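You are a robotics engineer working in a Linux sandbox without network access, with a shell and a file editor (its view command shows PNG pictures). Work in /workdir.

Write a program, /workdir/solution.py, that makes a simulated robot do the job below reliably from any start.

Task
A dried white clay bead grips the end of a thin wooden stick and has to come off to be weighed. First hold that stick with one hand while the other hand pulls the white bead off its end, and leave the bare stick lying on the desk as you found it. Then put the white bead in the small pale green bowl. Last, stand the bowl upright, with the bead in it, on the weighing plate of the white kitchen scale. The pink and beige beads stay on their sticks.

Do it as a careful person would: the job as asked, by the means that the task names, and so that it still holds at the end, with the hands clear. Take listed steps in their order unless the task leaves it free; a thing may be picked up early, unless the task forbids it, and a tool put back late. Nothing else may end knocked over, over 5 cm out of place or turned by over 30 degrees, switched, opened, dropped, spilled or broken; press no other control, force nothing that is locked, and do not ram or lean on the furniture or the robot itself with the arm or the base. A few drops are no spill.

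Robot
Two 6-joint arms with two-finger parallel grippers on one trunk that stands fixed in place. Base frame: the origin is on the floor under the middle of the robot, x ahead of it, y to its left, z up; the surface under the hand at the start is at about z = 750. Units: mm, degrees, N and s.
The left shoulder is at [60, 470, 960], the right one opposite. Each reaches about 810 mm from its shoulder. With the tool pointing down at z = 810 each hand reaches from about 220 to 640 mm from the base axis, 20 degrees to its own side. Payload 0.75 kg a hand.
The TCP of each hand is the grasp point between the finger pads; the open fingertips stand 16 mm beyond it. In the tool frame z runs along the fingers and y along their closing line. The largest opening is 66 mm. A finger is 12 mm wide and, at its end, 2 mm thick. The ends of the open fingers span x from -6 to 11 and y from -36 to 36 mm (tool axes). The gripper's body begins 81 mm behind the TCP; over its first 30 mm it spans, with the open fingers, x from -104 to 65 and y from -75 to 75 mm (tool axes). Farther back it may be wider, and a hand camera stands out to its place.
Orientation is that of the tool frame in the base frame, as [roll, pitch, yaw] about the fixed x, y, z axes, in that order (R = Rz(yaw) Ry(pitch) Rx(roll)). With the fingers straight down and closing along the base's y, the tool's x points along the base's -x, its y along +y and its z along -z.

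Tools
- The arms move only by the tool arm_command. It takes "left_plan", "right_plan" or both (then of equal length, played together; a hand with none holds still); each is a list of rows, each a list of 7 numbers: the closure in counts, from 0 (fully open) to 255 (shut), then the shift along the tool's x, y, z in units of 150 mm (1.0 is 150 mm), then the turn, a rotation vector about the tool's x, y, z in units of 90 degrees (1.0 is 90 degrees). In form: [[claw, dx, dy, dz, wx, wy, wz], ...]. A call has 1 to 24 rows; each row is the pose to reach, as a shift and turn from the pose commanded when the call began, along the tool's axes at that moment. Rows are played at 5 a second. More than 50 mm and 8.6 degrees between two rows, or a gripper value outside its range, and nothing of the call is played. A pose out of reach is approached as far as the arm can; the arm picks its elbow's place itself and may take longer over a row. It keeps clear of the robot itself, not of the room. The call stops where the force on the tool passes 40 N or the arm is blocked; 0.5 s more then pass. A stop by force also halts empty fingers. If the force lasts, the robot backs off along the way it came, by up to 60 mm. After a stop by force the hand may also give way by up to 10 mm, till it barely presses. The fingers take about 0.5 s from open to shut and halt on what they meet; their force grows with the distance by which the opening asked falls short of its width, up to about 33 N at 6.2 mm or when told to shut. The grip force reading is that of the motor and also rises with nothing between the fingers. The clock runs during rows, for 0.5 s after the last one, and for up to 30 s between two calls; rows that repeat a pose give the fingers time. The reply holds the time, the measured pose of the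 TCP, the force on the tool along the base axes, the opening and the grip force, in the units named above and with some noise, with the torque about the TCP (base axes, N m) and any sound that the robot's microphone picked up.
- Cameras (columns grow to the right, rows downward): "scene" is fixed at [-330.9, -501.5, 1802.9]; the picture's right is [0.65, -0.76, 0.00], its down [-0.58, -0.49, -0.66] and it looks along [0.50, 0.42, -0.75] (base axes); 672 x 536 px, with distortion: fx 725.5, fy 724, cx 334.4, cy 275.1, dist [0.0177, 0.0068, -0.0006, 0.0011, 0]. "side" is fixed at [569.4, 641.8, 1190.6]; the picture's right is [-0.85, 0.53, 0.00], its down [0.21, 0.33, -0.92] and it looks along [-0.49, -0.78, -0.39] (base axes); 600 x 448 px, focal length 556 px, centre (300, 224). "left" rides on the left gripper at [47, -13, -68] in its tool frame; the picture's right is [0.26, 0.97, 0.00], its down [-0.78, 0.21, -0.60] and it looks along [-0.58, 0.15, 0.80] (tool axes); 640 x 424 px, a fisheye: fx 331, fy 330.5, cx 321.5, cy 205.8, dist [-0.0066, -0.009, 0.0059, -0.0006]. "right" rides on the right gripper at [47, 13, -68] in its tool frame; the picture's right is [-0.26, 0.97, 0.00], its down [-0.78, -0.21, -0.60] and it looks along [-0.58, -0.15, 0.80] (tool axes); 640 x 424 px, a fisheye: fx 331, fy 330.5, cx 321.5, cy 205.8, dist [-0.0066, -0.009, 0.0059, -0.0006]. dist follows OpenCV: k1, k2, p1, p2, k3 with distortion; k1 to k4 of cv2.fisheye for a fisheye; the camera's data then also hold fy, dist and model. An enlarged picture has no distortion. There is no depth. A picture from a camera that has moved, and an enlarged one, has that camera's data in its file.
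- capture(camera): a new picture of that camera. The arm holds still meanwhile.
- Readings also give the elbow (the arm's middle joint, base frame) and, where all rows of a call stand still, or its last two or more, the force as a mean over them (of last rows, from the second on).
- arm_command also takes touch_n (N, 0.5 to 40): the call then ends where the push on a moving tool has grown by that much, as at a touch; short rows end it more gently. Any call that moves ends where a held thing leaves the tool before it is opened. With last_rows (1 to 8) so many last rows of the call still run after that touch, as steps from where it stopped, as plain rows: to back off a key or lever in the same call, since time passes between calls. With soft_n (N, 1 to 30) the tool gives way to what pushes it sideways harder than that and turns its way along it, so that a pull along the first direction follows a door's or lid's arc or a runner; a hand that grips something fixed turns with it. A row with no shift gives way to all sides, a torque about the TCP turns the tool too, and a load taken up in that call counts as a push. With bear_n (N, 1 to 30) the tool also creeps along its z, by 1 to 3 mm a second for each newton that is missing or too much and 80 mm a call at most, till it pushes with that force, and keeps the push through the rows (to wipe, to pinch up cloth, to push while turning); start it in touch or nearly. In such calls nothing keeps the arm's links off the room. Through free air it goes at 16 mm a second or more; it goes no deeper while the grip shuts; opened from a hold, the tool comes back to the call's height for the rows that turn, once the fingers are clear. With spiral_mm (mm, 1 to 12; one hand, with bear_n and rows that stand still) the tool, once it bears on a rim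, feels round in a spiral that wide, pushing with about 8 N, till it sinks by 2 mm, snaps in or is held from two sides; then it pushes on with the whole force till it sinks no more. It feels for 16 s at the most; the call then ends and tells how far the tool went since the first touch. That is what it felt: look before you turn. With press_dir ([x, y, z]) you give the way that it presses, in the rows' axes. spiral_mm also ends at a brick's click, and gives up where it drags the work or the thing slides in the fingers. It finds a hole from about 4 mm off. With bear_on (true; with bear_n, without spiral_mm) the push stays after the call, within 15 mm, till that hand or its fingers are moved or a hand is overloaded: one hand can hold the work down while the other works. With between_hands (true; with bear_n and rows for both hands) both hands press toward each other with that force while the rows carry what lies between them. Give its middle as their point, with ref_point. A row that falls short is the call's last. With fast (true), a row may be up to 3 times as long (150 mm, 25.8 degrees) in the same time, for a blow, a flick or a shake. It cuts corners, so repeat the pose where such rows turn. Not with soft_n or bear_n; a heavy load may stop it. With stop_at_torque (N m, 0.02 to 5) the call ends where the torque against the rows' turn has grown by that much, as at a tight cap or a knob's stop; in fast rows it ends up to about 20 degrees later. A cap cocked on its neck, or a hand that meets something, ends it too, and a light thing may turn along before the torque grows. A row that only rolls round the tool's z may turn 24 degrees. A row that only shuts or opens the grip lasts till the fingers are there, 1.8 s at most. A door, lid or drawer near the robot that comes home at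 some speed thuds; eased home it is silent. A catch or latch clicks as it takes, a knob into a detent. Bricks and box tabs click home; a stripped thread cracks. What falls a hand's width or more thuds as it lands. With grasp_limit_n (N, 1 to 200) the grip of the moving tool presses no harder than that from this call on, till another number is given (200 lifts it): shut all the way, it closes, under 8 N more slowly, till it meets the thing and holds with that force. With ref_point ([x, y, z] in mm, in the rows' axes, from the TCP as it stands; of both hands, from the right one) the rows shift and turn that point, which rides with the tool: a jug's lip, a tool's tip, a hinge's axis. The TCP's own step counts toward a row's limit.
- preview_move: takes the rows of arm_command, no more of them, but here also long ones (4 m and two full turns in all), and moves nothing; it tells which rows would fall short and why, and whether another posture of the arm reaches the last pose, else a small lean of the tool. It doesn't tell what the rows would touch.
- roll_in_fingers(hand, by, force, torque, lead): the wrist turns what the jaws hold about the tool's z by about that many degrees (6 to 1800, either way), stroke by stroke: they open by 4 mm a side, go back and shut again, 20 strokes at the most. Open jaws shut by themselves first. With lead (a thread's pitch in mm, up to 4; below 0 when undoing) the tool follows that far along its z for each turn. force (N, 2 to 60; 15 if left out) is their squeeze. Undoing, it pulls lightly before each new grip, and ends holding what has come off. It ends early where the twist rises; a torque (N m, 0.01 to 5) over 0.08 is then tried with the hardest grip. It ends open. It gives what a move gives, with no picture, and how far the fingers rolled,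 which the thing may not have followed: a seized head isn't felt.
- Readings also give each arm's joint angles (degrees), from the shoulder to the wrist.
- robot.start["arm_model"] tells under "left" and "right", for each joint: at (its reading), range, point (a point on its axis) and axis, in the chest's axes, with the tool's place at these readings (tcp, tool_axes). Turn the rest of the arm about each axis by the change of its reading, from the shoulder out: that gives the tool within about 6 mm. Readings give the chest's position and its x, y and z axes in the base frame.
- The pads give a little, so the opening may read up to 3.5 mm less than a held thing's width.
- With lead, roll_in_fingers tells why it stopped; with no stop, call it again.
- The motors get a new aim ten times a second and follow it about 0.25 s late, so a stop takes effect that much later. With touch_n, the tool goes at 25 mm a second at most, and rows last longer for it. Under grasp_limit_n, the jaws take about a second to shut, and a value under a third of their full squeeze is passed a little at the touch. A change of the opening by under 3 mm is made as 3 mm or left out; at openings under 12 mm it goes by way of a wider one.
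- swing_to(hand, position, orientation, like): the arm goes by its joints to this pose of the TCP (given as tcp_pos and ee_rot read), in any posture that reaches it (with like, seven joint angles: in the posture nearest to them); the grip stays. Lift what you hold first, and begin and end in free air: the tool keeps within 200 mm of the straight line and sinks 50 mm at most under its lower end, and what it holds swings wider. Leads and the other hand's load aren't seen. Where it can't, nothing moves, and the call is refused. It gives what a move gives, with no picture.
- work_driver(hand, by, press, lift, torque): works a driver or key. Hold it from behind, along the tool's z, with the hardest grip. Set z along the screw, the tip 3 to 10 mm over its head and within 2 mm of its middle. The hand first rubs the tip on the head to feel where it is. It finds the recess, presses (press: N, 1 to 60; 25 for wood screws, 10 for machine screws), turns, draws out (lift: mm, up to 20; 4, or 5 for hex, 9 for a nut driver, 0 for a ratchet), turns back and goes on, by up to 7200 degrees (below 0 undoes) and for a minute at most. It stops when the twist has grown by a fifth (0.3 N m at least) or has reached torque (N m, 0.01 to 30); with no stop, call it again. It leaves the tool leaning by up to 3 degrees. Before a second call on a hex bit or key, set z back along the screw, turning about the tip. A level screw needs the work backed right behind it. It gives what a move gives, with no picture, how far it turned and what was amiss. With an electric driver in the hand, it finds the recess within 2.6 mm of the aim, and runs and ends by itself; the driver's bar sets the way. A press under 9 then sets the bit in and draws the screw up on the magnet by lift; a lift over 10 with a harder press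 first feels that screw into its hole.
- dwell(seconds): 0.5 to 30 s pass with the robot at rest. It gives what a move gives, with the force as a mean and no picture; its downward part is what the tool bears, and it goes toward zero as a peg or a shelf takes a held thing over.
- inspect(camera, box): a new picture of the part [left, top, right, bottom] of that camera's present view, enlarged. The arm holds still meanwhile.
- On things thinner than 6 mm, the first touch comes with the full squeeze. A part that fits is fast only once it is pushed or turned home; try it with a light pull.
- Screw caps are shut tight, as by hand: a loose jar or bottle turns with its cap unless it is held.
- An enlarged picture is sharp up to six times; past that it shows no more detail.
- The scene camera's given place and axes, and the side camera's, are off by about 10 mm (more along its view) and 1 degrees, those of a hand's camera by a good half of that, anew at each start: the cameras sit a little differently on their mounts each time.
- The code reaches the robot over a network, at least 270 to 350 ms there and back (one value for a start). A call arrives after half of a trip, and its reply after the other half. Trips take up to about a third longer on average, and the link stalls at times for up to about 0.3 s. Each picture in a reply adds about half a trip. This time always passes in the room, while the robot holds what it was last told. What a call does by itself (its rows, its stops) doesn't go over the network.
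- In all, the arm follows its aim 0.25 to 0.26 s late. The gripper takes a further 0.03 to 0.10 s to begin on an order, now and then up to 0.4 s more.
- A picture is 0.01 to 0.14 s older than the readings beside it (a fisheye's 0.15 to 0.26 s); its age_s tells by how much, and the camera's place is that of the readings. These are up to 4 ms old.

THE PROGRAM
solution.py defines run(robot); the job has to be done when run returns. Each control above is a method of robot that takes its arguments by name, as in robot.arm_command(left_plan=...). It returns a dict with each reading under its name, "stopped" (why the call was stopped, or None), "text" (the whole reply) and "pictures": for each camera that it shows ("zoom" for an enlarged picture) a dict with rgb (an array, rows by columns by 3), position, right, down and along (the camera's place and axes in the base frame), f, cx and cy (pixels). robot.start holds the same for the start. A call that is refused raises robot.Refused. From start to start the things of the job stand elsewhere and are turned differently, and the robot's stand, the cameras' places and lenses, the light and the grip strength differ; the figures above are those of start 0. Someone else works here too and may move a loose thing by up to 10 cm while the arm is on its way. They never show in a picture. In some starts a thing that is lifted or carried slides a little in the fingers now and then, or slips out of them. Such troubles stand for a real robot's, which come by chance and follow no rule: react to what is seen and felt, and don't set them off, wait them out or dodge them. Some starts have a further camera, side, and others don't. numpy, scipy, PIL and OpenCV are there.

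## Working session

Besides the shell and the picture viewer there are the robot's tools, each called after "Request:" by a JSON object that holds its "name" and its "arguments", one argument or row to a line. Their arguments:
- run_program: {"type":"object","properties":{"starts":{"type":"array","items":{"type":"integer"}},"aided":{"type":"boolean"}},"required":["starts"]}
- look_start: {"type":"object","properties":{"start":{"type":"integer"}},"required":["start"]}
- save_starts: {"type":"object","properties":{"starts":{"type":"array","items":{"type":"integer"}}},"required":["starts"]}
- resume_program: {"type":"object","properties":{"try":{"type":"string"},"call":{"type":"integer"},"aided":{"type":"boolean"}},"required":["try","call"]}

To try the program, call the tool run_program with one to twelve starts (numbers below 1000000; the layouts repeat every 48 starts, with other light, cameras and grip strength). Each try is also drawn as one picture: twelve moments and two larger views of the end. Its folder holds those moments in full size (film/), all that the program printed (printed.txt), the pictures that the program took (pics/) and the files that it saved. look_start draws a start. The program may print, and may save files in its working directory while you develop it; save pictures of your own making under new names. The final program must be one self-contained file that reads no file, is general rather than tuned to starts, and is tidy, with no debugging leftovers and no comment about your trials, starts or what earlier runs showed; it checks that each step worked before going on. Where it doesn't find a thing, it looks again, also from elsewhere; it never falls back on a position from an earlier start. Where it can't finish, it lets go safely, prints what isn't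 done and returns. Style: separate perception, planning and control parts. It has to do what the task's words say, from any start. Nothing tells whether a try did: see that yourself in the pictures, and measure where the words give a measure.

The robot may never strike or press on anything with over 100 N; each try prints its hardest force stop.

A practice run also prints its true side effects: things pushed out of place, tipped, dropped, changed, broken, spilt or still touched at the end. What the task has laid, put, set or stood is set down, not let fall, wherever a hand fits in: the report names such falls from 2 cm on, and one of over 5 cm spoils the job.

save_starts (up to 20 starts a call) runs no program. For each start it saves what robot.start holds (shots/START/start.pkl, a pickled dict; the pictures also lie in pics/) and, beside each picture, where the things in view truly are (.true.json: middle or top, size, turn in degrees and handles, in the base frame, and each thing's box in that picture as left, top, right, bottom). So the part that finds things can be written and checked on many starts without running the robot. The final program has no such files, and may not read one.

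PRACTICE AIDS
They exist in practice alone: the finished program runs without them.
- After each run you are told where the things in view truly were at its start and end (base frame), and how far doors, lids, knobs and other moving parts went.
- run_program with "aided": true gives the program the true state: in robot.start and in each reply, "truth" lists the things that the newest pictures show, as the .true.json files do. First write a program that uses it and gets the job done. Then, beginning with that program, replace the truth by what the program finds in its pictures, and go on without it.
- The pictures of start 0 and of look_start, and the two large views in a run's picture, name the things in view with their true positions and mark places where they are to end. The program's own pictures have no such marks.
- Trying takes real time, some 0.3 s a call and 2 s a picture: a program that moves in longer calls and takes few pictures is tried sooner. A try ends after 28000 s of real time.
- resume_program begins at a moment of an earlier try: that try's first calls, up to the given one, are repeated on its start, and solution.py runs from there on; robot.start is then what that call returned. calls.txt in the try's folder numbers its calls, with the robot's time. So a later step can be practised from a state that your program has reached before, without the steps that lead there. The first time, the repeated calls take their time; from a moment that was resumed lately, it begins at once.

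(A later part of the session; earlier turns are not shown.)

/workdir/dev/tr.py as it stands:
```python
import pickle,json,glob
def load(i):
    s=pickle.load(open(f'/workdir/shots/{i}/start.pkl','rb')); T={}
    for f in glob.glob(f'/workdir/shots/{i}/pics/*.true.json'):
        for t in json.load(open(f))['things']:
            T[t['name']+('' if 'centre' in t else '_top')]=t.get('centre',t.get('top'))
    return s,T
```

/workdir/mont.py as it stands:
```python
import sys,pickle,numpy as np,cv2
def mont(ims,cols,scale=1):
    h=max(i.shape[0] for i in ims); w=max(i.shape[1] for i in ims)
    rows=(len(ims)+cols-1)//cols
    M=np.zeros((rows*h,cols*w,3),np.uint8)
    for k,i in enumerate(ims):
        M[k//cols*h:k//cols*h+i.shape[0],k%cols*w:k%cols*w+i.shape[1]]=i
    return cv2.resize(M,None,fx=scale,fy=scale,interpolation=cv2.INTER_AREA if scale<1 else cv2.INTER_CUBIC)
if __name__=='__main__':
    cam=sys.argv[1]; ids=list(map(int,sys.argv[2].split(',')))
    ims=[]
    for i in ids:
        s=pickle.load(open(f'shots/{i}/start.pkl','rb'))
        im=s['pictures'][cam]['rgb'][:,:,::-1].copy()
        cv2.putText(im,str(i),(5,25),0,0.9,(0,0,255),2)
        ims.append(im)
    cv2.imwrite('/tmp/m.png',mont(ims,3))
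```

```bash
cd /workdir; cat src/e_job.py; cat dev/debug.py dev/lib.py dev/show.py
```

```text
# ======================================================================================
# The job
# ======================================================================================

TRAVEL_Z = 835.0
CARRY_GAP = 18.0
THIN, THICK = 0.6, 12.0
MOST_SETBACKS = 8
Held = namedtuple("Held", "seat R origin")


class Job:
    def __init__(self, robot):
        self.motion = Motion(robot)
        self.arms = self.motion.arms
        self.cameras = Cameras(robot, self.arms)
        self.steps = {"pull the white bead off its stick": self.pull_bead,
                      "lay the bare stick where it was": self.return_stick,
                      "put the bead in the bowl": self.put_bead,
                      "stand the bowl on the scale": self.weigh_bowl}
        self.done = set()
        self.seen = {}
        self.stick_home = None
        self.bead_in_left = None
        self.bowl_grip = {}

    def run(self):
        setbacks, moving = 0, True
        while self.left_to_do() and setbacks < MOST_SETBACKS:
            name = self.left_to_do()[0]
            try:
                self.steps[name]()
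                self.done.add(self.steps[name])
            except Setback as setback:
                setbacks += 1
                print("While trying to %s: %s." % (name, setback))
        self.finish()

    def left_to_do(self):
        return [name for name, step in self.steps.items() if step not in self.done]

    def finish(self):
        for name in self.left_to_do():
            print("Not done: %s." % name)
        for hand in self.arms:
            self.motion.rise(hand, TRAVEL_Z + 20)
        self.motion.move({hand: rest_pose(hand) for hand in self.arms})

    # ---- Finding things ------------------------------------------------------------

    def look(self, hand, thing, point, radius, floor=DESK_Z):
        sighting = sight(self.cameras.view(hand), thing, around(point, radius), floor)
        if sighting:
            self.seen[thing.name] = sighting
        return sighting

    def leads(self, thing):
        """Places to look: where the thing was, what the fixed cameras suggest, all over."""
        if thing.name in self.seen:
            yield self.seen[thing.name].p
        for camera in self.cameras.fixed:
            rough = search(self.cameras.view(camera), thing.pattern)
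            if rough.score > 0.1:
                yield rough.p
        yield from ground_grid(((270, 480), (-300, 301)), DESK_Z, 150.0).reshape(-1, 3)

    def find(self, hand, thing, camera_side=None):
        """Look over the thing with this hand's camera."""
        arm = self.arms[hand]
        self.make_room(hand)
        for point in self.leads(thing):
            R = pointing_down(homeward(hand, point) if camera_side is None else camera_side)
            try:
                pose = viewpoint(hand, R, point, 125.0, arm.pose)
            except Setback:
                continue
            self.motion.rise(hand, TRAVEL_Z)
            self.motion.move({hand: pose})
            sighting = self.look(hand, thing, point, 120)
            if sighting:
                return sighting
        raise Setback("the %s is not to be seen" % thing.name)

    def close_in(self, hand, thing, sighting, axes_for, depths, floor=DESK_Z):
        """Look from nearer and nearer; go on only while the thing stays where it was seen."""
        stage = 0
        for _ in range(len(depths) + 6):
            self.motion.move({hand: viewpoint(hand, axes_for(sighting), sighting.p,
                                              depths[stage], self.arms[hand].pose)})
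            latest = self.look(hand, thing, sighting.p, 35 + depths[stage] / 2, floor)
            expect(latest, "the %s went out of sight" % thing.name)
            change, sighting = span(latest.p, sighting.p), latest
            if change < 2.5 + depths[stage] / 10:
                stage += 1
            elif change > 15:
                stage = 0
            if stage == len(depths):
                return sighting
        raise Setback("the %s does not stay in one place" % thing.name)

    def make_room(self, hand):
        """Take the other hand to its own side."""
        other = OTHER[hand]
        goal = rest_pose(other)
        if span(self.arms[other].pose.p, goal.p) > 20:
            self.motion.rise(other, TRAVEL_Z)
            self.motion.move({other: goal})

    # ---- The stick -----------------------------------------------------------------

    def pick_stick(self, thing):
        arm, threaded = self.arms["left"], thing is THREADED_STICK

        def lying(stick):
            """The desk's point under the stick's middle, and the way that its point lies."""
            if threaded:
                return (stick.p + STICK_LENGTH / 2 * level(stick.heading) - BEAD_RADIUS * UP,
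                        stick.heading)
            flip = 180 * (abs(wrap(stick.heading - self.stick_heading)) > 90)
            return at_height(stick.p, self.stick_home[0][2]), stick.heading + flip

        def grasp(stick):
            return stick_grasp("left", *lying(stick), arm.pose)

        self.motion.grip("left", 40)
        stick = self.close_in("left", thing, self.find("left", thing),
                              lambda stick: grasp(stick).R, (70.0, 42.0))
        if self.stick_home is None:
            self.stick_home = lying(stick)
        pose = grasp(stick)
        self.motion.grip("left", 20)
        self.motion.move({"left": backed(pose, 14)}, CAREFUL, within=2)
        self.motion.touch_down("left", pose, 4)
        self.motion.grip("left", 0)
        self.bead_in_left = to_tool(arm.pose, stick.p)
        self.motion.move({"left": shifted(pose, 25 * UP)}, GENTLE)
        expect(arm.grips(THIN), "the fingers missed the stick")

    def pull_bead(self):
        left, right = self.arms["left"], self.arms["right"]
        if not left.grips(THIN):
            self.pick_stick(THREADED_STICK)
        self.motion.grip("right", 44)
        self.motion.rise("left", 800)
        self.motion.move({"left": holding_pose(self.bead_in_left),
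                          "right": backed(pulling_pose(PULL_POINT), 130)}, within=5)
        self.stick_heading = 90.0
        expect(left.grips(THIN), "the stick slipped out of the fingers")
        bead = measure_bead(self.cameras.view("left"), to_base(left.pose, self.bead_in_left))
        print("bead in left", self.bead_in_left, to_tool(left.pose, bead.p), bead.score)
        axis = unit(bead.p - to_base(left.pose, STICK_SEAT))
        bead = self.close_in("right", WHITE_BEAD, bead, lambda bead: pulling_pose(bead.p).R,
                             (70.0, 36.0, 22.0), PULL_POINT[2] - BEAD_RADIUS - 5)
        self.motion.move({"right": pulling_pose(bead.p)}, GENTLE, within=1.5)
        self.motion.grip("right", 0)
        expect(right.grips(THICK), "the fingers missed the bead")
        start, gap = right.aim, right.pose.p - left.pose.p
        for travel in (35, 65, 95):
            self.motion.move({"right": shifted(start, travel * axis)}, GENTLE, touching=True)
            if (right.pose.p - left.pose.p - gap) @ axis > 25:
                break
        else:
            raise Setback("the bead sits too tight")
        expect(right.grips(THICK) and left.grips(THIN), "a hand lost its hold in the pull")
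        self.motion.move({"right": Pose(np.array([330.0, -230.0, TRAVEL_Z + 10]), right.aim.R)})

    def return_stick(self):
        arm = self.arms["left"]
        if not arm.grips(THIN):
            self.pick_stick(STICK)
        middle, heading = self.stick_home
        pose = stick_grasp("left", middle, heading, arm.pose)
        self.motion.move({"left": shifted(pose, 50 * UP)})
        self.motion.move({"left": shifted(pose, 12 * UP)}, CAREFUL, within=3)
        expect(arm.grips(THIN), "the stick slipped out of the fingers")
        self.stick_heading = heading
        self.motion.touch_down("left", pose, 2)
        self.motion.relax("left")
        self.motion.grip("left", 14)
        self.motion.move({"left": shifted(pose, 25 * UP)}, GENTLE)
        self.motion.grip("left", FULL_OPENING)
        self.motion.move({"left": viewpoint("left", pose.R, middle, 110.0, arm.pose)})
        stick = self.look("left", STICK, middle, 60)
        print("stick", stick, self.stick_home)
        expect(stick and span(stick.p, middle) < 30
               and abs(wrap(2 * (stick.heading - heading))) / 2 < 18,
               "the stick does not lie as it did")

    # ---- The bead ------------------------------------------------------------------

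    def put_bead(self):
        arm = self.arms["right"]
        expect(arm.grips(THICK), "the bead is lost")

        def over(bowl):
            return bead_grasp("right", bowl.p + (BOWL_FLOOR + BEAD_RADIUS + 3 - BOWL_HEIGHT)
                              * bowl.normal, arm.pose)

        bowl = self.close_in("right", GREEN_BOWL, self.find("right", GREEN_BOWL),
                             lambda bowl: over(bowl).R, (70.0, 42.0))
        pose = over(bowl)
        self.motion.move({"right": shifted(pose, 30 * UP)}, CAREFUL, within=3)
        self.motion.move({"right": pose}, GENTLE)
        self.motion.grip("right", 30)
        self.motion.move({"right": shifted(pose, 45 * UP)}, CAREFUL)
        self.motion.grip("right", FULL_OPENING)
        self.motion.move({"right": viewpoint("right", pose.R, bowl.p, 90.0, arm.pose)})
        self.check_bowl("right", bowl.p, DESK_Z)

    def check_bowl(self, hand, rim, floor):
        view = self.cameras.view(hand)
        bowl = sight(view, GREEN_BOWL, around(rim, 60), floor)
        expect(bowl, "the bowl is not where it should be")
        self.seen[GREEN_BOWL.name] = bowl
        bead = sight(view, WHITE_BEAD, around(bowl.p, 25), bowl.p[2] - BOWL_HEIGHT + BOWL_FLOOR)
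        print("bowl", bowl, "bead", bead)
        if not bead:
            self.done.discard(self.put_bead)
        expect(bead, "the bead is not in the bowl")
        return bowl

    # ---- The bowl ------------------------------------------------------------------

    def pick_bowl(self, hand):
        arm = self.arms[hand]
        self.make_room(hand)
        self.motion.rise(hand, TRAVEL_Z)
        bowl = self.close_in(hand, GREEN_BOWL, self.seen[GREEN_BOWL.name],
                             lambda bowl: rim_grasp(hand, bowl, arm.pose).R, (110.0, 55.0))
        pose = rim_grasp(hand, bowl, arm.pose)
        self.motion.grip(hand, 22)
        self.motion.move({hand: backed(pose, 28)}, CAREFUL, within=2.5)
        latest = self.look(hand, GREEN_BOWL, bowl.p, 40)
        print("rim", bowl, latest)
        expect(latest and span(latest.p, bowl.p) < 7, "the bowl was moved")
        pose = rim_grasp(hand, latest, arm.pose)
        self.motion.move({hand: pose}, GENTLE, within=2)
        self.motion.grip(hand, 0)
        self.bowl_grip[hand] = Held(to_tool(arm.pose, latest.p), arm.pose.R, latest.p)
        self.motion.move({hand: shifted(arm.pose, CARRY_GAP * UP)}, GENTLE, within=3)
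        held = measure_bowl(self.cameras.view(hand), to_base(arm.pose, self.bowl_grip[hand].seat))
        print("held", to_tool(arm.pose, held.p), self.bowl_grip[hand].seat, held.score, held.normal * 57, latest.normal * 57)

    def carry_bowl(self, hand, spot):
        """Stand the held bowl on this point of the desk or the scale."""
        arm, grip = self.arms[hand], self.bowl_grip[hand]
        rim = at_height(spot, grip.origin[2] + spot[2] - DESK_Z)
        pose = bowl_placing(hand, grip.R, grip.seat, rim, arm.pose)
        way = at_height(pose.p - arm.pose.p, 0)
        if spot[2] > DESK_Z and np.linalg.norm(way) > 150:
            near = pose.p - 150 * unit(way)
            self.motion.move({hand: Pose(at_height(near, arm.aim.p[2]), pose.R)}, CAREFUL)
        self.motion.rise(hand, pose.p[2] + CARRY_GAP, CAREFUL)
        self.motion.move({hand: shifted(pose, CARRY_GAP * UP)}, CAREFUL, within=3)
        held = measure_bowl(self.cameras.view(hand), to_base(arm.pose, grip.seat))
        print("held", to_tool(arm.pose, held.p), grip.seat, held.score, held.normal * 57)
        self.cameras.view("scene")
        self.motion.touch_down(hand, pose, 1)
        self.motion.relax(hand)
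        self.motion.grip(hand, 18)
        del self.bowl_grip[hand]
        self.motion.move({hand: backed(arm.pose, 40)}, GENTLE)
        self.motion.grip(hand, FULL_OPENING)
        self.motion.move({hand: viewpoint(hand, pose.R, rim, 125.0, arm.pose)})
        return self.check_bowl(hand, rim, spot[2])

    def relay_spot(self, bowl):
        spots = relay_spots(bowl.p)
        view = self.cameras.view("right")
        for rim in spots:
            ground = ground_grid(around(rim, 55), DESK_Z, 4.0).reshape(-1, 3)
            desk, seen = view.share("desk", ground)
            print("spot", rim, round(desk, 2), round(seen, 2))
            if span(rim, self.stick_home[0]) > 100:
                return at_height(rim, DESK_Z)
        raise Setback("there is no free place to hand the bowl over")

    def weigh_bowl(self):
        bowl = self.seen[GREEN_BOWL.name]
        if bowl_strain("left", bowl.p) > 8:
            spot = self.relay_spot(bowl)
            self.pick_bowl("right")
            self.carry_bowl("right", spot)
        scale = self.find("left", WHITE_SCALE)
        print("scale", scale)
        self.pick_bowl("left")
        bowl = self.carry_bowl("left", at_height(scale.p, DESK_Z + SCALE_HEIGHT))
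        print("scale", self.look("left", WHITE_SCALE, scale.p, 60))


def run(robot):
    Job(robot).run()


# ---- debugging only ----
import pickle, sys
np.set_printoptions(precision=1, suppress=True, linewidth=200)
LOG = []
class Spy:
    def __init__(s, robot):
        s.r = robot; s.start = robot.start; s.Refused = robot.Refused; s.n = 0; s.last = robot.start
    def __getattr__(s, name):
        def call(**kw):
            r = getattr(s.r, name)(**kw); s.n += 1; SPY[0] = s
            if 'left_tcp_pos' in r: s.last = r
            LOG.append((s.n, name, kw, {k: v for k, v in r.items() if k != 'pictures'}))
            if r.get('stopped'): print('   STOP', s.n, r['text'][:400])
            return r
        return call
SPY = [None]
_move = Motion.move
def show(m, hands, tag):
    L = SPY[0].last
    for h in hands:
        a = m.arms[h]
        print(f"  {SPY[0].n:3d} {tag} t={L['t']:.0f} {h[0]}", a.pose.p, 'e', a.pose.p - a.aim.p, 'dq', joints_of(h, a.pose) - joints_of(h, a.aim), 'F', L[h + '_force'], 'w', a.opening, 'q', joints_of(h, a.pose).round().astype(int))
def move(s, goals, *a, **kw):
    _move(s, goals, *a, **kw); show(s, goals, 'mv')
Motion.move = move
_grip = Motion.grip
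def grip(s, hand, *a, **kw):
    _grip(s, hand, *a, **kw); print(f"  {SPY[0].n:3d} grip", hand, a, 'w', s.arms[hand].opening, 'g', SPY[0].last[hand + '_grasp_force'])
Motion.grip = grip
_sight = sight
def sight(view, thing, area, floor=DESK_Z):
    r = search(view, thing.pattern, area, floor); f = _sight(view, thing, area, floor)
    if f: print(f"  {SPY[0].n:3d} see {thing.name}", f.p, 'h %.1f fit %.2f out %.2f' % (f.heading, r.score, f.score), f.normal[:2] * 57)
    else:
        g = thing.refine(view, r); print(f"  {SPY[0].n:3d} MISS {thing.name}", r.p, g.p, 'fit %.2f out %.2f' % (r.score, g.score))
    return f
_run = run
def run(robot):
    try: _run(Spy(robot))
    finally: pickle.dump(LOG, open('log.pkl', 'wb'))
import sys,glob,pickle,json,time
sys.path[:0]=['/workdir','/workdir/dev']
for _f in sorted(glob.glob('/workdir/src/*.py')): exec(compile(open(_f).read(),_f,'exec'))
from mont import mont
from tr import load
np.set_printoptions(precision=1,suppress=True,linewidth=170)
def toolpose(r,h): return Pose(np.array(r[h+'_tcp_pos'],float),Rotation.from_euler('xyz',r[h+'_ee_rot'],degrees=True).as_matrix())
def dots(im,uv,col=(0,0,255),r=1):
    for u,v in np.reshape(uv,(-1,2)): cv2.circle(im,(int(round(u)),int(round(v))),r,col,-1)
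def readpic(f):
    p=json.load(open(f[:-4]+'.json')); p['rgb']=cv2.imread(f)[:,:,::-1].copy(); return p
import sys,cv2,glob,numpy as np
sys.path.insert(0,'/workdir')
from mont import mont
d=sys.argv[1]; cols=int(sys.argv[2]); sc=float(sys.argv[3])
ims=[]
for n in sys.argv[4:]:
    for f in sorted(glob.glob(f'{d}/pics/{n}*.png')):
        im=cv2.imread(f); cv2.putText(im,f.split('/')[-1][:-4],(5,25),0,0.8,(0,0,255),2); ims.append(im)
cv2.imwrite('/tmp/m.png',mont(ims,cols,sc))
```

```bash
cd /workdir; ls runs; ls runs/009_start9/pics | grep png | tr '\n' ' '; echo; cut -c1-200 runs/009_start9/printed.txt | head -60
```

```text
004_start0
005_start0
005_start1
006_start12
006_start15
006_start2
006_start39
006_start7
006_start9
007_start0
008_start0
009_start1
009_start10
009_start11
009_start12
009_start2
009_start3
009_start4
009_start5
009_start6
009_start7
009_start8
009_start9
000_left.png 000_right.png 000_scene.png 000_side.png 004_scene.png 007_left.png 009_left.png 012_left.png 024_left.png 026_right.png 030_left.png 032_right.png 036_left.png 038_right.png 042_left.png 044_right.png 048_left.png 050_right.png 054_left.png 056_right.png 060_left.png 062_right.png 066_left.png 068_right.png 
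    1 grip left (40,) w 40.0 g 0.0
    2 mv t=5 r [ 308.8 -337.4  928.4] e [-1.2  1.  -1.6] dq [-0.1  0.2  0.2  0.7 -0.1 -0.5] F [0.5, 0.4, 7.5] w 65.9 q [ 28 -87 114   1  63   0]
    4 mv t=11 l [421.3 -22.9 875.6] e [-1.8 -0.4 -3.3] dq [-0.   0.4 -0.2 -0.4  0.3 -0.1] F [-17.3, 24.1, -0.6] w 40.0 q [-54 -30  39   0  67   0]
    5 see stick with the white bead [447.5 -25.1 756.7] h 20.3 fit 0.86 out 1.00 [0. 0.]
    6 mv t=16 l [439.4   2.7 813.8] e [-0.7  1.8 -8.7] dq [ 0.   0.8  0.2  0.  -0.3  0.4] F [16.3, -21.2, -5.7] w 40.0 q [-51 -34  60   2  40 -72]
    7 see stick with the white bead [447.7 -25.6 757.1] h 20.0 fit 0.85 out 1.00 [0. 0.]
    8 mv t=20 l [453.5  -5.7 803.2] e [-0.8 -0.1  4.9] dq [ 0.  -0.7  0.4 -0.3  0.1 -0. ] F [-15.7, 18.5, 2.6] w 40.0 q [-51 -30  55   1  41 -71]
    9 see stick with the white bead [447.7 -25.6 758.2] h 20.0 fit 0.85 out 1.00 [0. 0.]
   10 grip left (20,) w 20.0 g 0.1
   11 mv t=26 l [479.9  -3.2 776.5] e [ 0.1 -1.4  0.9] dq [-0.   0.1 -0.3 -0.2  0.1 -0.1] F [-18.3, 21.0, 4.3] w 20.0 q [-48 -24  49   0  41 -68]
   12 mv t=28 l [485.2  -8.3 770. ] e [ 1.7 -2.2 11.2] dq [-0.  -1.  -0.2 -0.1  0.4 -0. ] F [-21.6, 23.1, 14.7] w 20.4 q [-48 -22  46   0  41 -68]
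   13 grip left (0,) w 2.7 g 32.9
   14 mv t=31 l [482.2  -2.8 776.3] e [ -1.3   3.3 -11.5] dq [ 0.   1.2 -0.4  0.4  0.6 -0.1] F [7.4, -10.4, -8.9] w 2.7 q [-48 -23  46   0  44 -68]
   15 grip right (44,) w 44.0 g 0.1
   16 mv t=34 l [482.3  -2.6 798.5] e [ 0.1 -0.1 -1.5] dq [ 0.   0.2 -0.2 -0.   0.   0.1] F [-0.8, -0.2, -8.7] w 2.7 q [-48 -25  46   0  47 -68]
   17 mv t=40 l [352.7  36.4 801.5] e [ 1.8 -1.8  3.6] dq [ 0.1 -0.3  0.1 -1.3 -0.5  1.6] F [13.3, -12.9, -9.2] w 2.7 q [ -49  -44   87  -42   30 -105]
   17 mv t=40 r [350.4 -91.6 918. ] e [ 0.4 -1.  -2.8] dq [ 0.   0.2  0.  -0.5 -0.2  0.2] F [-8.5, -9.7, 2.8] w 44.0 q [ 41 -64  97  49  40  97]
bead in left [43.1  0.9  1.7] [43.1  0.9  1.7] 0.0
   19 mv t=42 r [351.6 -57.3 867.8] e [ 0.1 -1.2  0. ] dq [-0.1 -0.1  0.  -0.7  0.1  0.6] F [-8.9, -8.8, 3.5] w 44.0 q [ 44 -55  94  55  34  92]
   20 MISS white bead [316.   12.5 813. ] [316.   12.5 813. ] fit 0.11 out 0.00
While trying to pull the white bead off its stick: the white bead went out of sight.
   21 grip right (44,) w 44.0 g 0.0
   22 mv t=46 l [349.4  37.9 801.5] e [-1.5 -0.3  3.6] dq [-0.1 -0.6  0.3 -0.1  0.1  0. ] F [-11.7, 11.1, 3.5] w 2.7 q [ -49  -45   87  -40   31 -107]
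   22 mv t=46 r [349.7 -90.4 918.9] e [-0.3  0.2 -1.9] dq [-0.1  0.3 -0.   0.5  0.2 -0.5] F [10.2, 9.8, -5.0] w 44.0 q [ 41 -64  97  50  40  96]
bead in left [43.1  0.9  1.7] [43.1  0.9  1.7] 0.0
   24 mv t=48 r [349.7 -55.3 868.5] e [ 1.3 -0.5  1.2] dq [-0.2 -0.1 -0.1  0.2  0.2 -0.4] F [-8.6, -9.5, 3.9] w 44.0 q [ 45 -55  94  57  33  91]
   25 MISS white bead [315.9  12.3 813. ] [315.9  12.3 813. ] fit 0.13 out 0.00
While trying to pull the white bead off its stick: the white bead went out of sight.
   26 grip right (44,) w 44.0 g 0.1
   27 mv t=52 l [352.3  37.1 801.9] e [ 1.4 -1.1  4. ] dq [-0.1 -0.4 -0.1  0.5 -0.2 -0.5] F [-9.6, 11.2, 5.4] w 2.7 q [ -49  -45   86  -40   30 -107]
   27 mv t=52 r [349.3 -89.5 919.3] e [-0.7  1.1 -1.5] dq [ 0.2  0.2  0.1  0.4 -0.3 -0.3] F [10.1, 10.6, -5.8] w 44.0 q [ 41 -64  97  50  39  96]
bead in left [43.1  0.9  1.7] [43.1  0.9  1.7] 0.0
   29 mv t=54 r [351.3 -55.8 869.1] e [ 0.  -0.2  1.4] dq [ 0.1 -0.3  0.1 -0.4 -0.4  0.6] F [-7.9, -9.8, 3.5] w 44.0 q [ 45 -55  94  56  33  92]
   30 MISS white bead [315.8  14.5 813. ] [315.8  14.5 813. ] fit 0.14 out 0.00
While trying to pull the white bead off its stick: the white bead went out of sight.
   31 grip right (44,) w 44.0 g 0.1
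   32 mv t=58 l [350.8  37.6 799.7] e [-0.1 -0.6  1.8] dq [-0.  -0.2  0.1 -0.4 -0.1  0.3] F [1.1, -1.3, 5.0] w 2.7 q [ -49  -44   87  -41   30 -106]
   32 mv t=58 r [349.2 -91.1 919.3] e [-0.8 -0.5 -1.5] dq [ 0.   0.   0.3  0.1 -0.2  0. ] F [10.5, 10.8, -5.5] w 44.0 q [ 41 -65  98  50  40  97]
bead in left [43.1  0.9  1.7] [43.1  0.9  1.7] 0.0
   34 mv t=60 r [351.2 -55.3 866.3] e [ 1.3 -0.2  0.7] dq [-0.1 -0.  -0.2 -0.5  0.1  0.2] F [-7.7, -9.9, 4.3] w 44.0 q [ 45 -55  94  56  33  91]
   35 MISS white bead [294.9 -30.  813. ] [348.5 -62.9 897.6] fit 0.11 out 0.12
While trying to pull the white bead off its stick: the white bead went out of sight.
   36 grip right (44,) w 44.0 g 0.1
   37 mv t=64 l [351.4  38.3 797.9] e [ 0.5  0.1 -0. ] dq [ 0.1  0.1 -0.3  0.2  0.5 -0.1] F [-11.9, 11.6, 3.9] w 2.7 q [ -49  -44   86  -40   31 -107]
   37 mv t=64 r [349.5 -89.8 920. ] e [-0.5  0.8 -0.8] dq [-0.   0.2 -0.   0.5  0.2 -0.5] F [10.6, 10.4, -6.0] w 44.0 q [ 41 -64  97  50  40  96]
bead in left [43.1  0.9  1.7] [43.1  0.9  1.7] 0.0
   39 mv t=66 r [350.9 -54.9 864.3] e [ 0.4 -0.4  0.8] dq [-0.  -0.1 -0.2 -0.7  0.2  0.9] F [-7.7, -8.4, 4.0] w 44.0 q [ 45 -54  94  56  33  91]
   40 MISS white bead [316.5  12.6 813. ] [316.5  12.6 813. ] fit 0.12 out 0.00
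While trying to pull the white bead off its stick: the white bead went out of sight.
   41 grip right (44,) w 44.0 g 0.1
   42 mv t=70 l [351.9  38.4 797.1] e [ 1.   0.2 -0.8] dq [ 0.1  0.2 -0.2  0.2  0.2 -0.3] F [9.8, -10.5, -6.0] w 2.7 q [ -49  -44   86  -40   31 -107]
   42 mv t=70 r [349.5 -89.4 919.5] e [-0.5  1.2 -1.3] dq [ 0.3  0.1  0.1 -0.1 -0.5  0.2] F [9.0, 8.9, -5.6] w 44.0 q [ 41 -64  97  49  39  97]
bead in left [43.1  0.9  1.7] [43.1  0.9  1.7] 0.0
   44 mv t=72 r [351.8 -55.6 864.8] e [ 0.6 -1.2  2.1] dq [-0.3 -0.2 -0.  -0.2  0.5 -0. ] F [-8.0, -9.9, 4.3] w 44.0 q [ 44 -54  94  57  34  90]
   45 MISS white bead [317.2  11.1 813. ] [317.2  11.1 813. ] fit 0.12 out 0.00
While trying to pull the white bead off its stick: the white bead went out of sight.
   46 grip right (44,) w 44.0 g 0.1
   47 mv t=76 l [350.8  38.8 796.6] e [-0.1  0.6 -1.3] dq [ 0.   0.1  0.2 -0.3 -0.2  0.1] F [12.6, -12.7, -5.9] w 2.7 q [ -49  -44   87  -41   30 -106]
   47 mv t=76 r [349.8 -90.5 919.6] e [-0.2  0.1 -1.2] dq [-0.   0.2 -0.   0.2  0.1 -0.3] F [10.6, 11.0, -6.1] w 44.0 q [ 41 -64  97  50  40  96]
bead in left [43.1  0.9  1.7] [43.1  0.9  1.7] 0.0
```

```bash
cd /workdir; ls runs/009_start12/pics | grep png | tr '\n' ' '; echo; cut -c1-130 runs/009_start12/printed.txt | sed -n '30,130p'
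```

```text
000_left.png 000_right.png 000_scene.png 000_side.png 004_scene.png 007_left.png 010_left.png 012_left.png 025_left.png 027_right.png 030_right.png 032_right.png 034_right.png 055_left.png 057_scene.png 061_right.png 063_right.png 066_right.png 074_right.png 075_right.png 078_right.png 080_right.png 083_right.png 087_right.png 092_right.png 094_right.png 096_scene.png 105_right.png 107_scene.png 109_left.png 112_left.png 114_left.png 116_left.png 122_left.png 131_left.png 136_left.png 138_left.png 140_left.png 143_left.png 147_left.png 155_left.png 160_left.png 161_scene.png 168_left.png 
   34 mv t=61 r [ 328.4 -228.3  846.4] e [-1.6  1.7  1.4] dq [ 0.  -0.1  0.3  1.3  0.4 -0.8] F [11.5, 6.7, -7.4] w 18.1 q [ 22 -67
   35 mv t=65 l [336.9  83.4 818.4] e [ 1.  -0.6  3.9] dq [ 0.  -0.4 -0.1  0.1  0.2 -0.4] F [-11.0, 14.7, 0.8] w 2.7 q [-54 -44  7
   36 mv t=66 l [334.2  82.4 777.6] e [-1.7 -1.6  1.1] dq [-0.3 -0.3  0.3  0.2 -0.3 -0.3] F [0.9, -2.0, 6.2] w 2.7 q [-55 -40  77 
   37 mv t=68 l [333.8  85.  765.7] e [-2.1  1.   3.2] dq [-0.2 -0.5  0.2  0.1  0.7 -0.1] F [-8.5, 10.1, 14.9] w 2.4 q [-55 -39  7
   39 grip left (14,) w 13.5 g 0.1
   40 mv t=74 l [336.   87.1 784.3] e [ 0.1  3.1 -5.2] dq [ 0.2  0.8 -0.2  0.1  0.5  0.3] F [-0.8, 2.4, -8.5] w 13.5 q [-54 -41  7
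   41 grip left (66.0,) w 65.9 g 0.0
   42 mv t=77 l [335.2  85.  857.2] e [ 0.1  1.3 -1.3] dq [ 0.2 -0.1  0.5 -0.1 -0.4  0.4] F [-0.4, 1.0, -9.2] w 65.9 q [-54 -48  7
   43 see bare stick [337.5  85.4 752. ] h 22.8 fit 0.75 out 0.75 [0. 0.]
stick Sighting(p=array([337.5,  85.4, 752. ]), heading=np.float64(22.771522447978356), score=0.7509809136390686, normal=array([0.,
   44 mv t=81 l [312.  337.6 932.2] e [ 2.  -0.8  2.2] dq [ 0.5 -0.3 -0.2 -0.8 -0.2  0.9] F [12.2, -7.8, -1.8] w 65.9 q [-27 -87 1
   47 mv t=89 r [ 277.5 -222.3  907.9] e [ 0.3 -2.4 -0.1] dq [-0.2 -0.1  0.2 -0.1  0.1 -0.1] F [8.9, 8.6, -3.1] w 18.1 q [ 49 -77 
   48 see bowl [ 287.3 -248.5  782.8] h 0.0 fit 0.74 out 1.00 [-1.1  5.4]
   49 mv t=91 r [ 295.1 -236.5  853.4] e [-1.2  3.3  0.6] dq [ 0.4  0.1 -0.4  0.3  0.2  0.3] F [0.9, 2.6, 6.2] w 18.1 q [ 45 -70 1
   50 see bowl [ 282.2 -243.8  780.9] h 0.0 fit 0.67 out 0.66 [0.1 5.7]
   51 mv t=93 r [ 296.8 -230.7  822.3] e [ 0.9 -0.7 -0.6] dq [-0.1  0.1  0.  -0.3 -0.1 -0. ] F [2.0, 1.6, 6.0] w 18.1 q [ 45 -65 1
   52 see bowl [ 281.5 -240.4  781. ] h 0.0 fit 0.60 out 0.53 [-0.   5.6]
   53 mv t=95 r [ 283.9 -239.   805.2] e [ 0.1  0.3 -0.3] dq [-0.  -0.   0.1  0.2 -0.3 -0.1] F [3.3, 2.9, 6.5] w 18.1 q [ 46 -65 1
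   54 mv t=97 r [ 283.3 -240.2  775.1] e [-0.5 -0.9 -0.4] dq [-0.  -0.1  0.3  0.  -0.3 -0.1] F [4.3, 3.6, 6.2] w 18.1 q [ 46 -60 1
   55 grip right (30,) w 30.0 g 0.1
   56 mv t=100 r [ 281.9 -240.4  821.7] e [-1.9 -1.1  1.2] dq [ 0.  -0.3  0.2  0.1  0.4 -0.3] F [-2.9, -2.4, -10.7] w 30.0 q [ 46 
   57 grip right (66.0,) w 65.9 g 0.0
   58 mv t=104 r [ 285.7 -235.6  870.6] e [-1.  -0.6 -0.4] dq [ 0.2 -0.1  0.2 -0.3 -0.   0.1] F [-1.3, -2.6, -9.7] w 65.9 q [ 46 -
   59 see bowl [ 284.4 -248.   781.7] h 0.0 fit 0.67 out 0.99 [-0.2  6. ]
   59 see white bead [ 284.4 -260.9  758.5] h 0.0 fit 0.80 out 0.92 [0. 0.]
bowl Sighting(p=array([ 284.4, -248. ,  781.7]), heading=0.0, score=0.9888888888888889, normal=array([-0. ,  0.1,  1. ])) bead Sig
spot [ 280. -150.  783.] 0.94 0.79
   61 mv t=110 r [ 294.4 -268.3  890.5] e [2.1 1.6 1.3] dq [-0.2  0.1 -0.3  0.6 -0.2 -0.3] F [10.8, 8.5, -1.2] w 65.9 q [ 33 -81 1
   62 see bowl [ 273.7 -249.   776.2] h 0.0 fit 0.65 out 0.81 [0.7 4.3]
   63 mv t=112 r [ 294.2 -259.8  828.2] e [ 0.9 -0.8 -1. ] dq [-0.1  0.1  0.  -0.1 -0.3 -0.2] F [2.9, 1.8, 6.9] w 65.9 q [ 34 -71 
   64 see bowl [ 271.6 -241.   777.6] h 0.0 fit 0.63 out 0.74 [1.3 3.7]
   65 mv t=114 r [ 290.4 -252.4  829.5] e [-1.4 -0.8 -0.7] dq [-0.   0.1  0.1  0.   0.3  0.4] F [-9.0, -7.4, 1.5] w 65.9 q [ 35 -7
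   66 see bowl [ 272.1 -240.9  778.3] h 0.0 fit 0.65 out 0.82 [1.4 4. ]
   67 grip right (22,) w 22.1 g 0.0
   69 mv t=120 r [ 284.8 -287.4  811.5] e [-0.  -0.3 -0.3] dq [ 0.1 -0.   0.1 -0.2 -0.3  0.6] F [4.9, 1.3, 6.7] w 22.1 q [ 30 -71 
   70 see bowl [ 267.3 -237.9  776.6] h 0.0 fit 0.56 out 0.64 [1.5 3. ]
rim Sighting(p=array([ 272.1, -240.9,  778.3]), heading=0.0, score=0.8222222222222222, normal=array([0. , 0.1, 1. ])) Sighting(p=a
   71 mv t=122 r [ 276.5 -278.9  782.1] e [-1.3 -1.2 -0.1] dq [-0.1 -0.1  0.2 -0.1  0.1  0.1] F [4.7, 1.3, 6.9] w 22.1 q [ 31 -65 
   72 grip right (0,) w 4.6 g 32.9
   73 mv t=126 r [ 274.9 -278.5  798.3] e [-1.5 -0.1 -1.9] dq [ 0.1  0.3  0.1  0.1 -0.1 -0.4] F [-2.8, -1.6, -12.0] w 4.1 q [ 31 -
held [ 2.1 36.8 14.9] [ 1.8 38.4 16.5] 0.6111111111111112 [ 1.3  2.  56.9] [ 1.5  3.  56.9]
   75 mv t=128 r [ 296.7 -190.6  798.9] e [ 0.7 -2.3 -1.3] dq [-0.4  0.2  0.   0.1  0.2 -0.3] F [-10.3, -9.7, 2.4] w 3.5 q [ 41 -5
held [ 1.2 36.7 15.2] [ 1.8 38.4 16.5] 0.6333333333333333 [ 2.2  3.  56.9]
   78 mv t=131 r [ 296.2 -186.7  781.5] e [0.2 1.6 0.3] dq [ 0.1  0.1 -0.2  0.3  0.1 -0.1] F [5.1, 2.3, 6.0] w 3.5 q [ 42 -56 109 
   79 mv t=132 r [ 296.4 -186.4  781.2] e [0.4 1.9 3. ] dq [ 0.1 -0.4 -0.1  0.2  0.2 -0.2] F [4.1, 0.1, 12.3] w 3.5 q [ 42 -56 109
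   81 grip right (18,) w 17.6 g 0.2
   82 mv t=138 r [ 299.9 -194.1  818.7] e [-1.1  1.3 -0.9] dq [ 0.4  0.2 -0.2 -0.4  0.1  0.3] F [-1.8, 0.0, -9.1] w 17.6 q [ 41 -6
   83 grip right (66.0,) w 65.9 g 0.0
   84 mv t=141 r [ 293.8 -181.3  896. ] e [-0.7 -1.3 -1. ] dq [-0.  -0.3  0.6  0.  -0.5  0. ] F [-1.1, -2.5, -9.6] w 65.9 q [ 43 -
   85 see bowl [ 287.5 -160.9  775.4] h 0.0 fit 0.70 out 1.00 [-0.   5.5]
   85 see white bead [ 276.5 -160.3  754.2] h 0.0 fit 0.83 out 1.00 [0. 0.]
bowl Sighting(p=array([ 287.5, -160.9,  775.4]), heading=0.0, score=1.0, normal=array([-0. ,  0.1,  1. ])) bead Sighting(p=array([
   86 mv t=144 r [ 310.4 -336.6  932.3] e [0.4 1.8 2.3] dq [-0.1 -0.2 -0.3  0.7  0.2 -0.7] F [12.1, 7.9, -1.8] w 65.9 q [ 28 -87 1
   88 mv t=146 l [333.  311.3 893.4] e [ 0.1 -1.3  0.4] dq [-0.   0.  -0.1 -0.4 -0.  -0.2] F [-10.3, 6.4, 0.1] w 65.9 q [-30 -78 1
   89 see scale [331.  299.5 766. ] h 0.3 fit 0.23 out 0.65 [0. 0.]
scale Sighting(p=array([331. , 299.5, 766. ]), heading=np.float64(0.28615123858909713), score=0.65, normal=array([0., 0., 1.]))
   90 mv t=152 l [ 282.5 -115.7  869.4] e [-1.5  1.4 -6.8] dq [-0.3  0.6 -0.1  1.   0.3 -0.6] F [-7.4, 21.8, 0.0] w 65.9 q [-68 -3
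   91 see bowl [ 287.4 -146.8  783.6] h 0.0 fit 0.68 out 1.00 [-0.7  0.3]
   92 mv t=154 l [ 281.3 -111.4  887.7] e [-1.4  0.9 -0.3] dq [-0.1 -0.5  1.   0.1 -0.6 -0.1] F [-10.6, 27.6, -3.0] w 65.9 q [-68 
   93 see bowl [ 288.5 -147.2  783.9] h 0.0 fit 0.67 out 1.00 [-0.8  0.5]
   94 mv t=156 l [ 299.7 -123.1  836.6] e [ 0.5 -0.1  1.8] dq [ 0.1 -0.  -0.3 -0.   0.3  0.2] F [1.6, -5.1, 4.7] w 65.9 q [-67 -27
   95 see bowl [ 287.  -147.   783.4] h 0.0 fit 0.65 out 0.76 [-0.5  0.1]
   96 grip left (22,) w 22.1 g 0.0
   99 mv t=162 l [281.6 -98.2 812.2] e [ 0.3 -0.9 -1.5] dq [-0.1  0.3 -0.3  0.2 -0.1 -0.3] F [9.9, -23.4, -5.2] w 22.1 q [-68 -29 
  100 see bowl [ 287.3 -146.5  782.9] h 0.0 fit 0.60 out 0.68 [-0.8  0.5]
rim Sighting(p=array([ 287. , -147. ,  783.4]), heading=0.0, score=0.7555555555555555, normal=array([-0.,  0.,  1.])) Sighting(p=a
  103 mv t=168 l [ 282.5 -105.   786.4] e [-0.8  0.2  0.2] dq [-0.  -0.1  0.1 -0.1  0.1  0.1] F [-0.9, 3.7, 2.3] w 22.1 q [-68 -25
  104 grip left (0,) w 3.8 g 32.8
  107 mv t=174 l [ 282.  -104.2  804.9] e [-0.7  0.4  0.8] dq [-0.  -0.3  0.4 -0.2 -0.2  0.1] F [11.2, -28.9, -6.3] w 3.8 q [-68 -
held [  4.6 -37.   15.4] [  2.8 -38.8  16.4] 0.5333333333333333 [-2.7  2.6 56.9] [-0.8  0.5 57. ]
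   STOP 109 t: 176.9
left_tcp_pos: [299.7, -14.8, 807.9]
left_ee_rot: [-164.7, 1.0, 173.4]
left_force: [1.0, -1.6, -0.3]
left_ft_torque: [0.07, 0.11, 0.0]
left_gripper_width: 0.0
left_grasp_force: 25.6
left_joint angles: [60.7, 39.7, 0.0, 80.9, 11.2, 47.0, 47.2]
left_elbow: [175.9, 263.0, 1153.0]
right_tcp_pos: [309.3, -338.8, 933.1]
right_ee_rot: [179.5, 0.4, -152.1]
right_force: [5.5, 3.8, 2.7]
right_ft_tor
While trying to stand the bowl on the scale: a move was stopped: stopped in row 5 (left hand): the held thing left the tool; the c
  110 mv t=178 l [299.8 -14.2 827.6] e [ 0.1  0.6 -7.4] dq [-0.1  1.1 -0.6  0.4  0.4 -0.4] F [-1.1, 2.8, -8.7] w 0.0 q [-61 -41  6
  111 mv t=182 l [327.7 300.6 891.2] e [-2.3  0.5  0.2] dq [ 0.7 -0.7  0.9 -1.7 -0.7  1.4] F [11.0, -9.3, -4.0] w 0.0 q [-31 -78 1
  112 see scale [331.1 299.8 765.6] h 0.3 fit 0.20 out 0.57 [0. 0.]
scale Sighting(p=array([331.1, 299.8, 765.6]), heading=np.float64(0.3349677248298166), score=0.575, normal=array([0., 0., 1.]))
  113 mv t=187 l [ 282.  -109.9  884.4] e [-0.4  1.7 -2.7] dq [-0.2  0.2 -0.   0.8  0.4 -0.2] F [-10.6, 27.4, -2.8] w 0.0 q [-68 -
  114 see bowl [277.7 -94.7 781.9] h 0.0 fit 0.69 out 0.98 [-31.   -8.3]
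  115 mv t=191 l [239.6 -86.4 874.5] e [ -0.2   0.5 -10.3] dq [-0.1  1.3 -0.4  0.4  0.2 -0.4] F [5.3, -23.3, -3.9] w 0.0 q [-79 -3
  116 see bowl [281.9 -94.9 785. ] h 0.0 fit 0.53 out 0.81 [-0.2  0.6]
  117 mv t=194 l [300.8 -82.7 843. ] e [ 0.1 -2.3  5.8] dq [ 0.1 -0.2 -0.6 -0.5  0.4  0.1] F [2.4, -5.4, 5.9] w 0.0 q [-63 -31  48
  118 see bowl [283.  -92.2 782.4] h 0.0 fit 0.62 out 0.70 [-0.8 -0.2]
  119 grip left (22,) w 21.9 g 0.1
  121 mv t=200 l [296.  -43.7 815. ] e [ 1.5 -0.   1.8] dq [ 0.   0.  -0.5  0.5  0.6 -0.4] F [-2.5, 2.1, -6.4] w 21.9 q [-62 -36  
  122 see bowl [283.5 -91.7 781.9] h 0.0 fit 0.62 out 0.66 [-0.6  0.3]
rim Sighting(p=array([283. , -92.2, 782.4]), heading=0.0, score=0.7, normal=array([-0., -0.,  1.])) Sighting(p=array([283.5, -91.7
  124 mv t=205 l [293.3 -51.9 784.8] e [-0.6 -0.3 -0.8] dq [-0.1 -0.   0.3  0.  -0.4 -0.2] F [2.1, -5.2, 6.0] w 21.9 q [-62 -32  6
  125 grip left (0,) w 4.3 g 32.6
  128 mv t=210 l [293.8 -52.  802.4] e [ 0.2 -0.8  0.4] dq [-0.1 -0.   0.   0.2 -0.3 -0.6] F [6.9, -11.9, -7.9] w 4.3 q [-62 -34  
```

```bash
cd /workdir; python3 dev/show.py runs/009_start12 3 0.7 131 136 138 140 143 147; cp /tmp/m.png /tmp/m1.png; python3 dev/show.py runs/009_start9 2 0.8 012 024 026 032; cp /tmp/m.png /tmp/m2.png; grep -v "^  *[0-9]* mv" runs/009_start12/printed.txt | tail -30 | cut -c1-250; ls runs/009_start12
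```

```text
right_tcp_pos: [309.3, -338.8, 933.1]
right_ee_rot: [179.5, 0.4, -152.1]
right_force: [5.5, 3.8, 2.7]
right_ft_tor
While trying to stand the bowl on the scale: a move was stopped: stopped in row 5 (left hand): the held thing left the tool; the commanded pose is now the measured one.
  112 see scale [331.1 299.8 765.6] h 0.3 fit 0.20 out 0.57 [0. 0.]
scale Sighting(p=array([331.1, 299.8, 765.6]), heading=np.float64(0.3349677248298166), score=0.575, normal=array([0., 0., 1.]))
  114 see bowl [277.7 -94.7 781.9] h 0.0 fit 0.69 out 0.98 [-31.   -8.3]
  116 see bowl [281.9 -94.9 785. ] h 0.0 fit 0.53 out 0.81 [-0.2  0.6]
  118 see bowl [283.  -92.2 782.4] h 0.0 fit 0.62 out 0.70 [-0.8 -0.2]
  119 grip left (22,) w 21.9 g 0.1
  122 see bowl [283.5 -91.7 781.9] h 0.0 fit 0.62 out 0.66 [-0.6  0.3]
rim Sighting(p=array([283. , -92.2, 782.4]), heading=0.0, score=0.7, normal=array([-0., -0.,  1.])) Sighting(p=array([283.5, -91.7, 781.9]), heading=0.0, score=0.6555555555555556, normal=array([-0.,  0.,  1.]))
  125 grip left (0,) w 4.3 g 32.6
held [  3.6 -35.4  27.6] [  3.3 -38.8  15.1] 0.5777777777777777 [ -3.  -12.6  55.5] [-0.6  0.3 57. ]
held [  4.3 -37.6  20.1] [  3.3 -38.8  15.1] 0.4888888888888889 [ 0.3  2.2 57. ]
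  137 grip left (18,) w 18.4 g 0.0
  139 grip left (66.0,) w 65.9 g 0.1
  141 see bowl [333.5 299.  798. ] h 0.0 fit 0.81 out 0.96 [ 0.4 -0.5]
  141 MISS white bead [353.5 293.5 782.5] [348.6 295.8 780.3] fit 0.30 out 0.11
bowl Sighting(p=array([333.5, 299. , 798. ]), heading=0.0, score=0.9555555555555556, normal=array([ 0., -0.,  1.])) bead None
While trying to stand the bowl on the scale: the bead is not in the bowl.
While trying to put the bead in the bowl: the bead is lost.
While trying to put the bead in the bowl: the bead is lost.
While trying to put the bead in the bowl: the bead is lost.
While trying to put the bead in the bowl: the bead is lost.
While trying to put the bead in the bowl: the bead is lost.
While trying to put the bead in the bowl: the bead is lost.
Not done: put the bead in the bowl.
Not done: stand the bowl on the scale.
calls.txt
film
film.png
log.pkl
pics
printed.txt
solution.py
```

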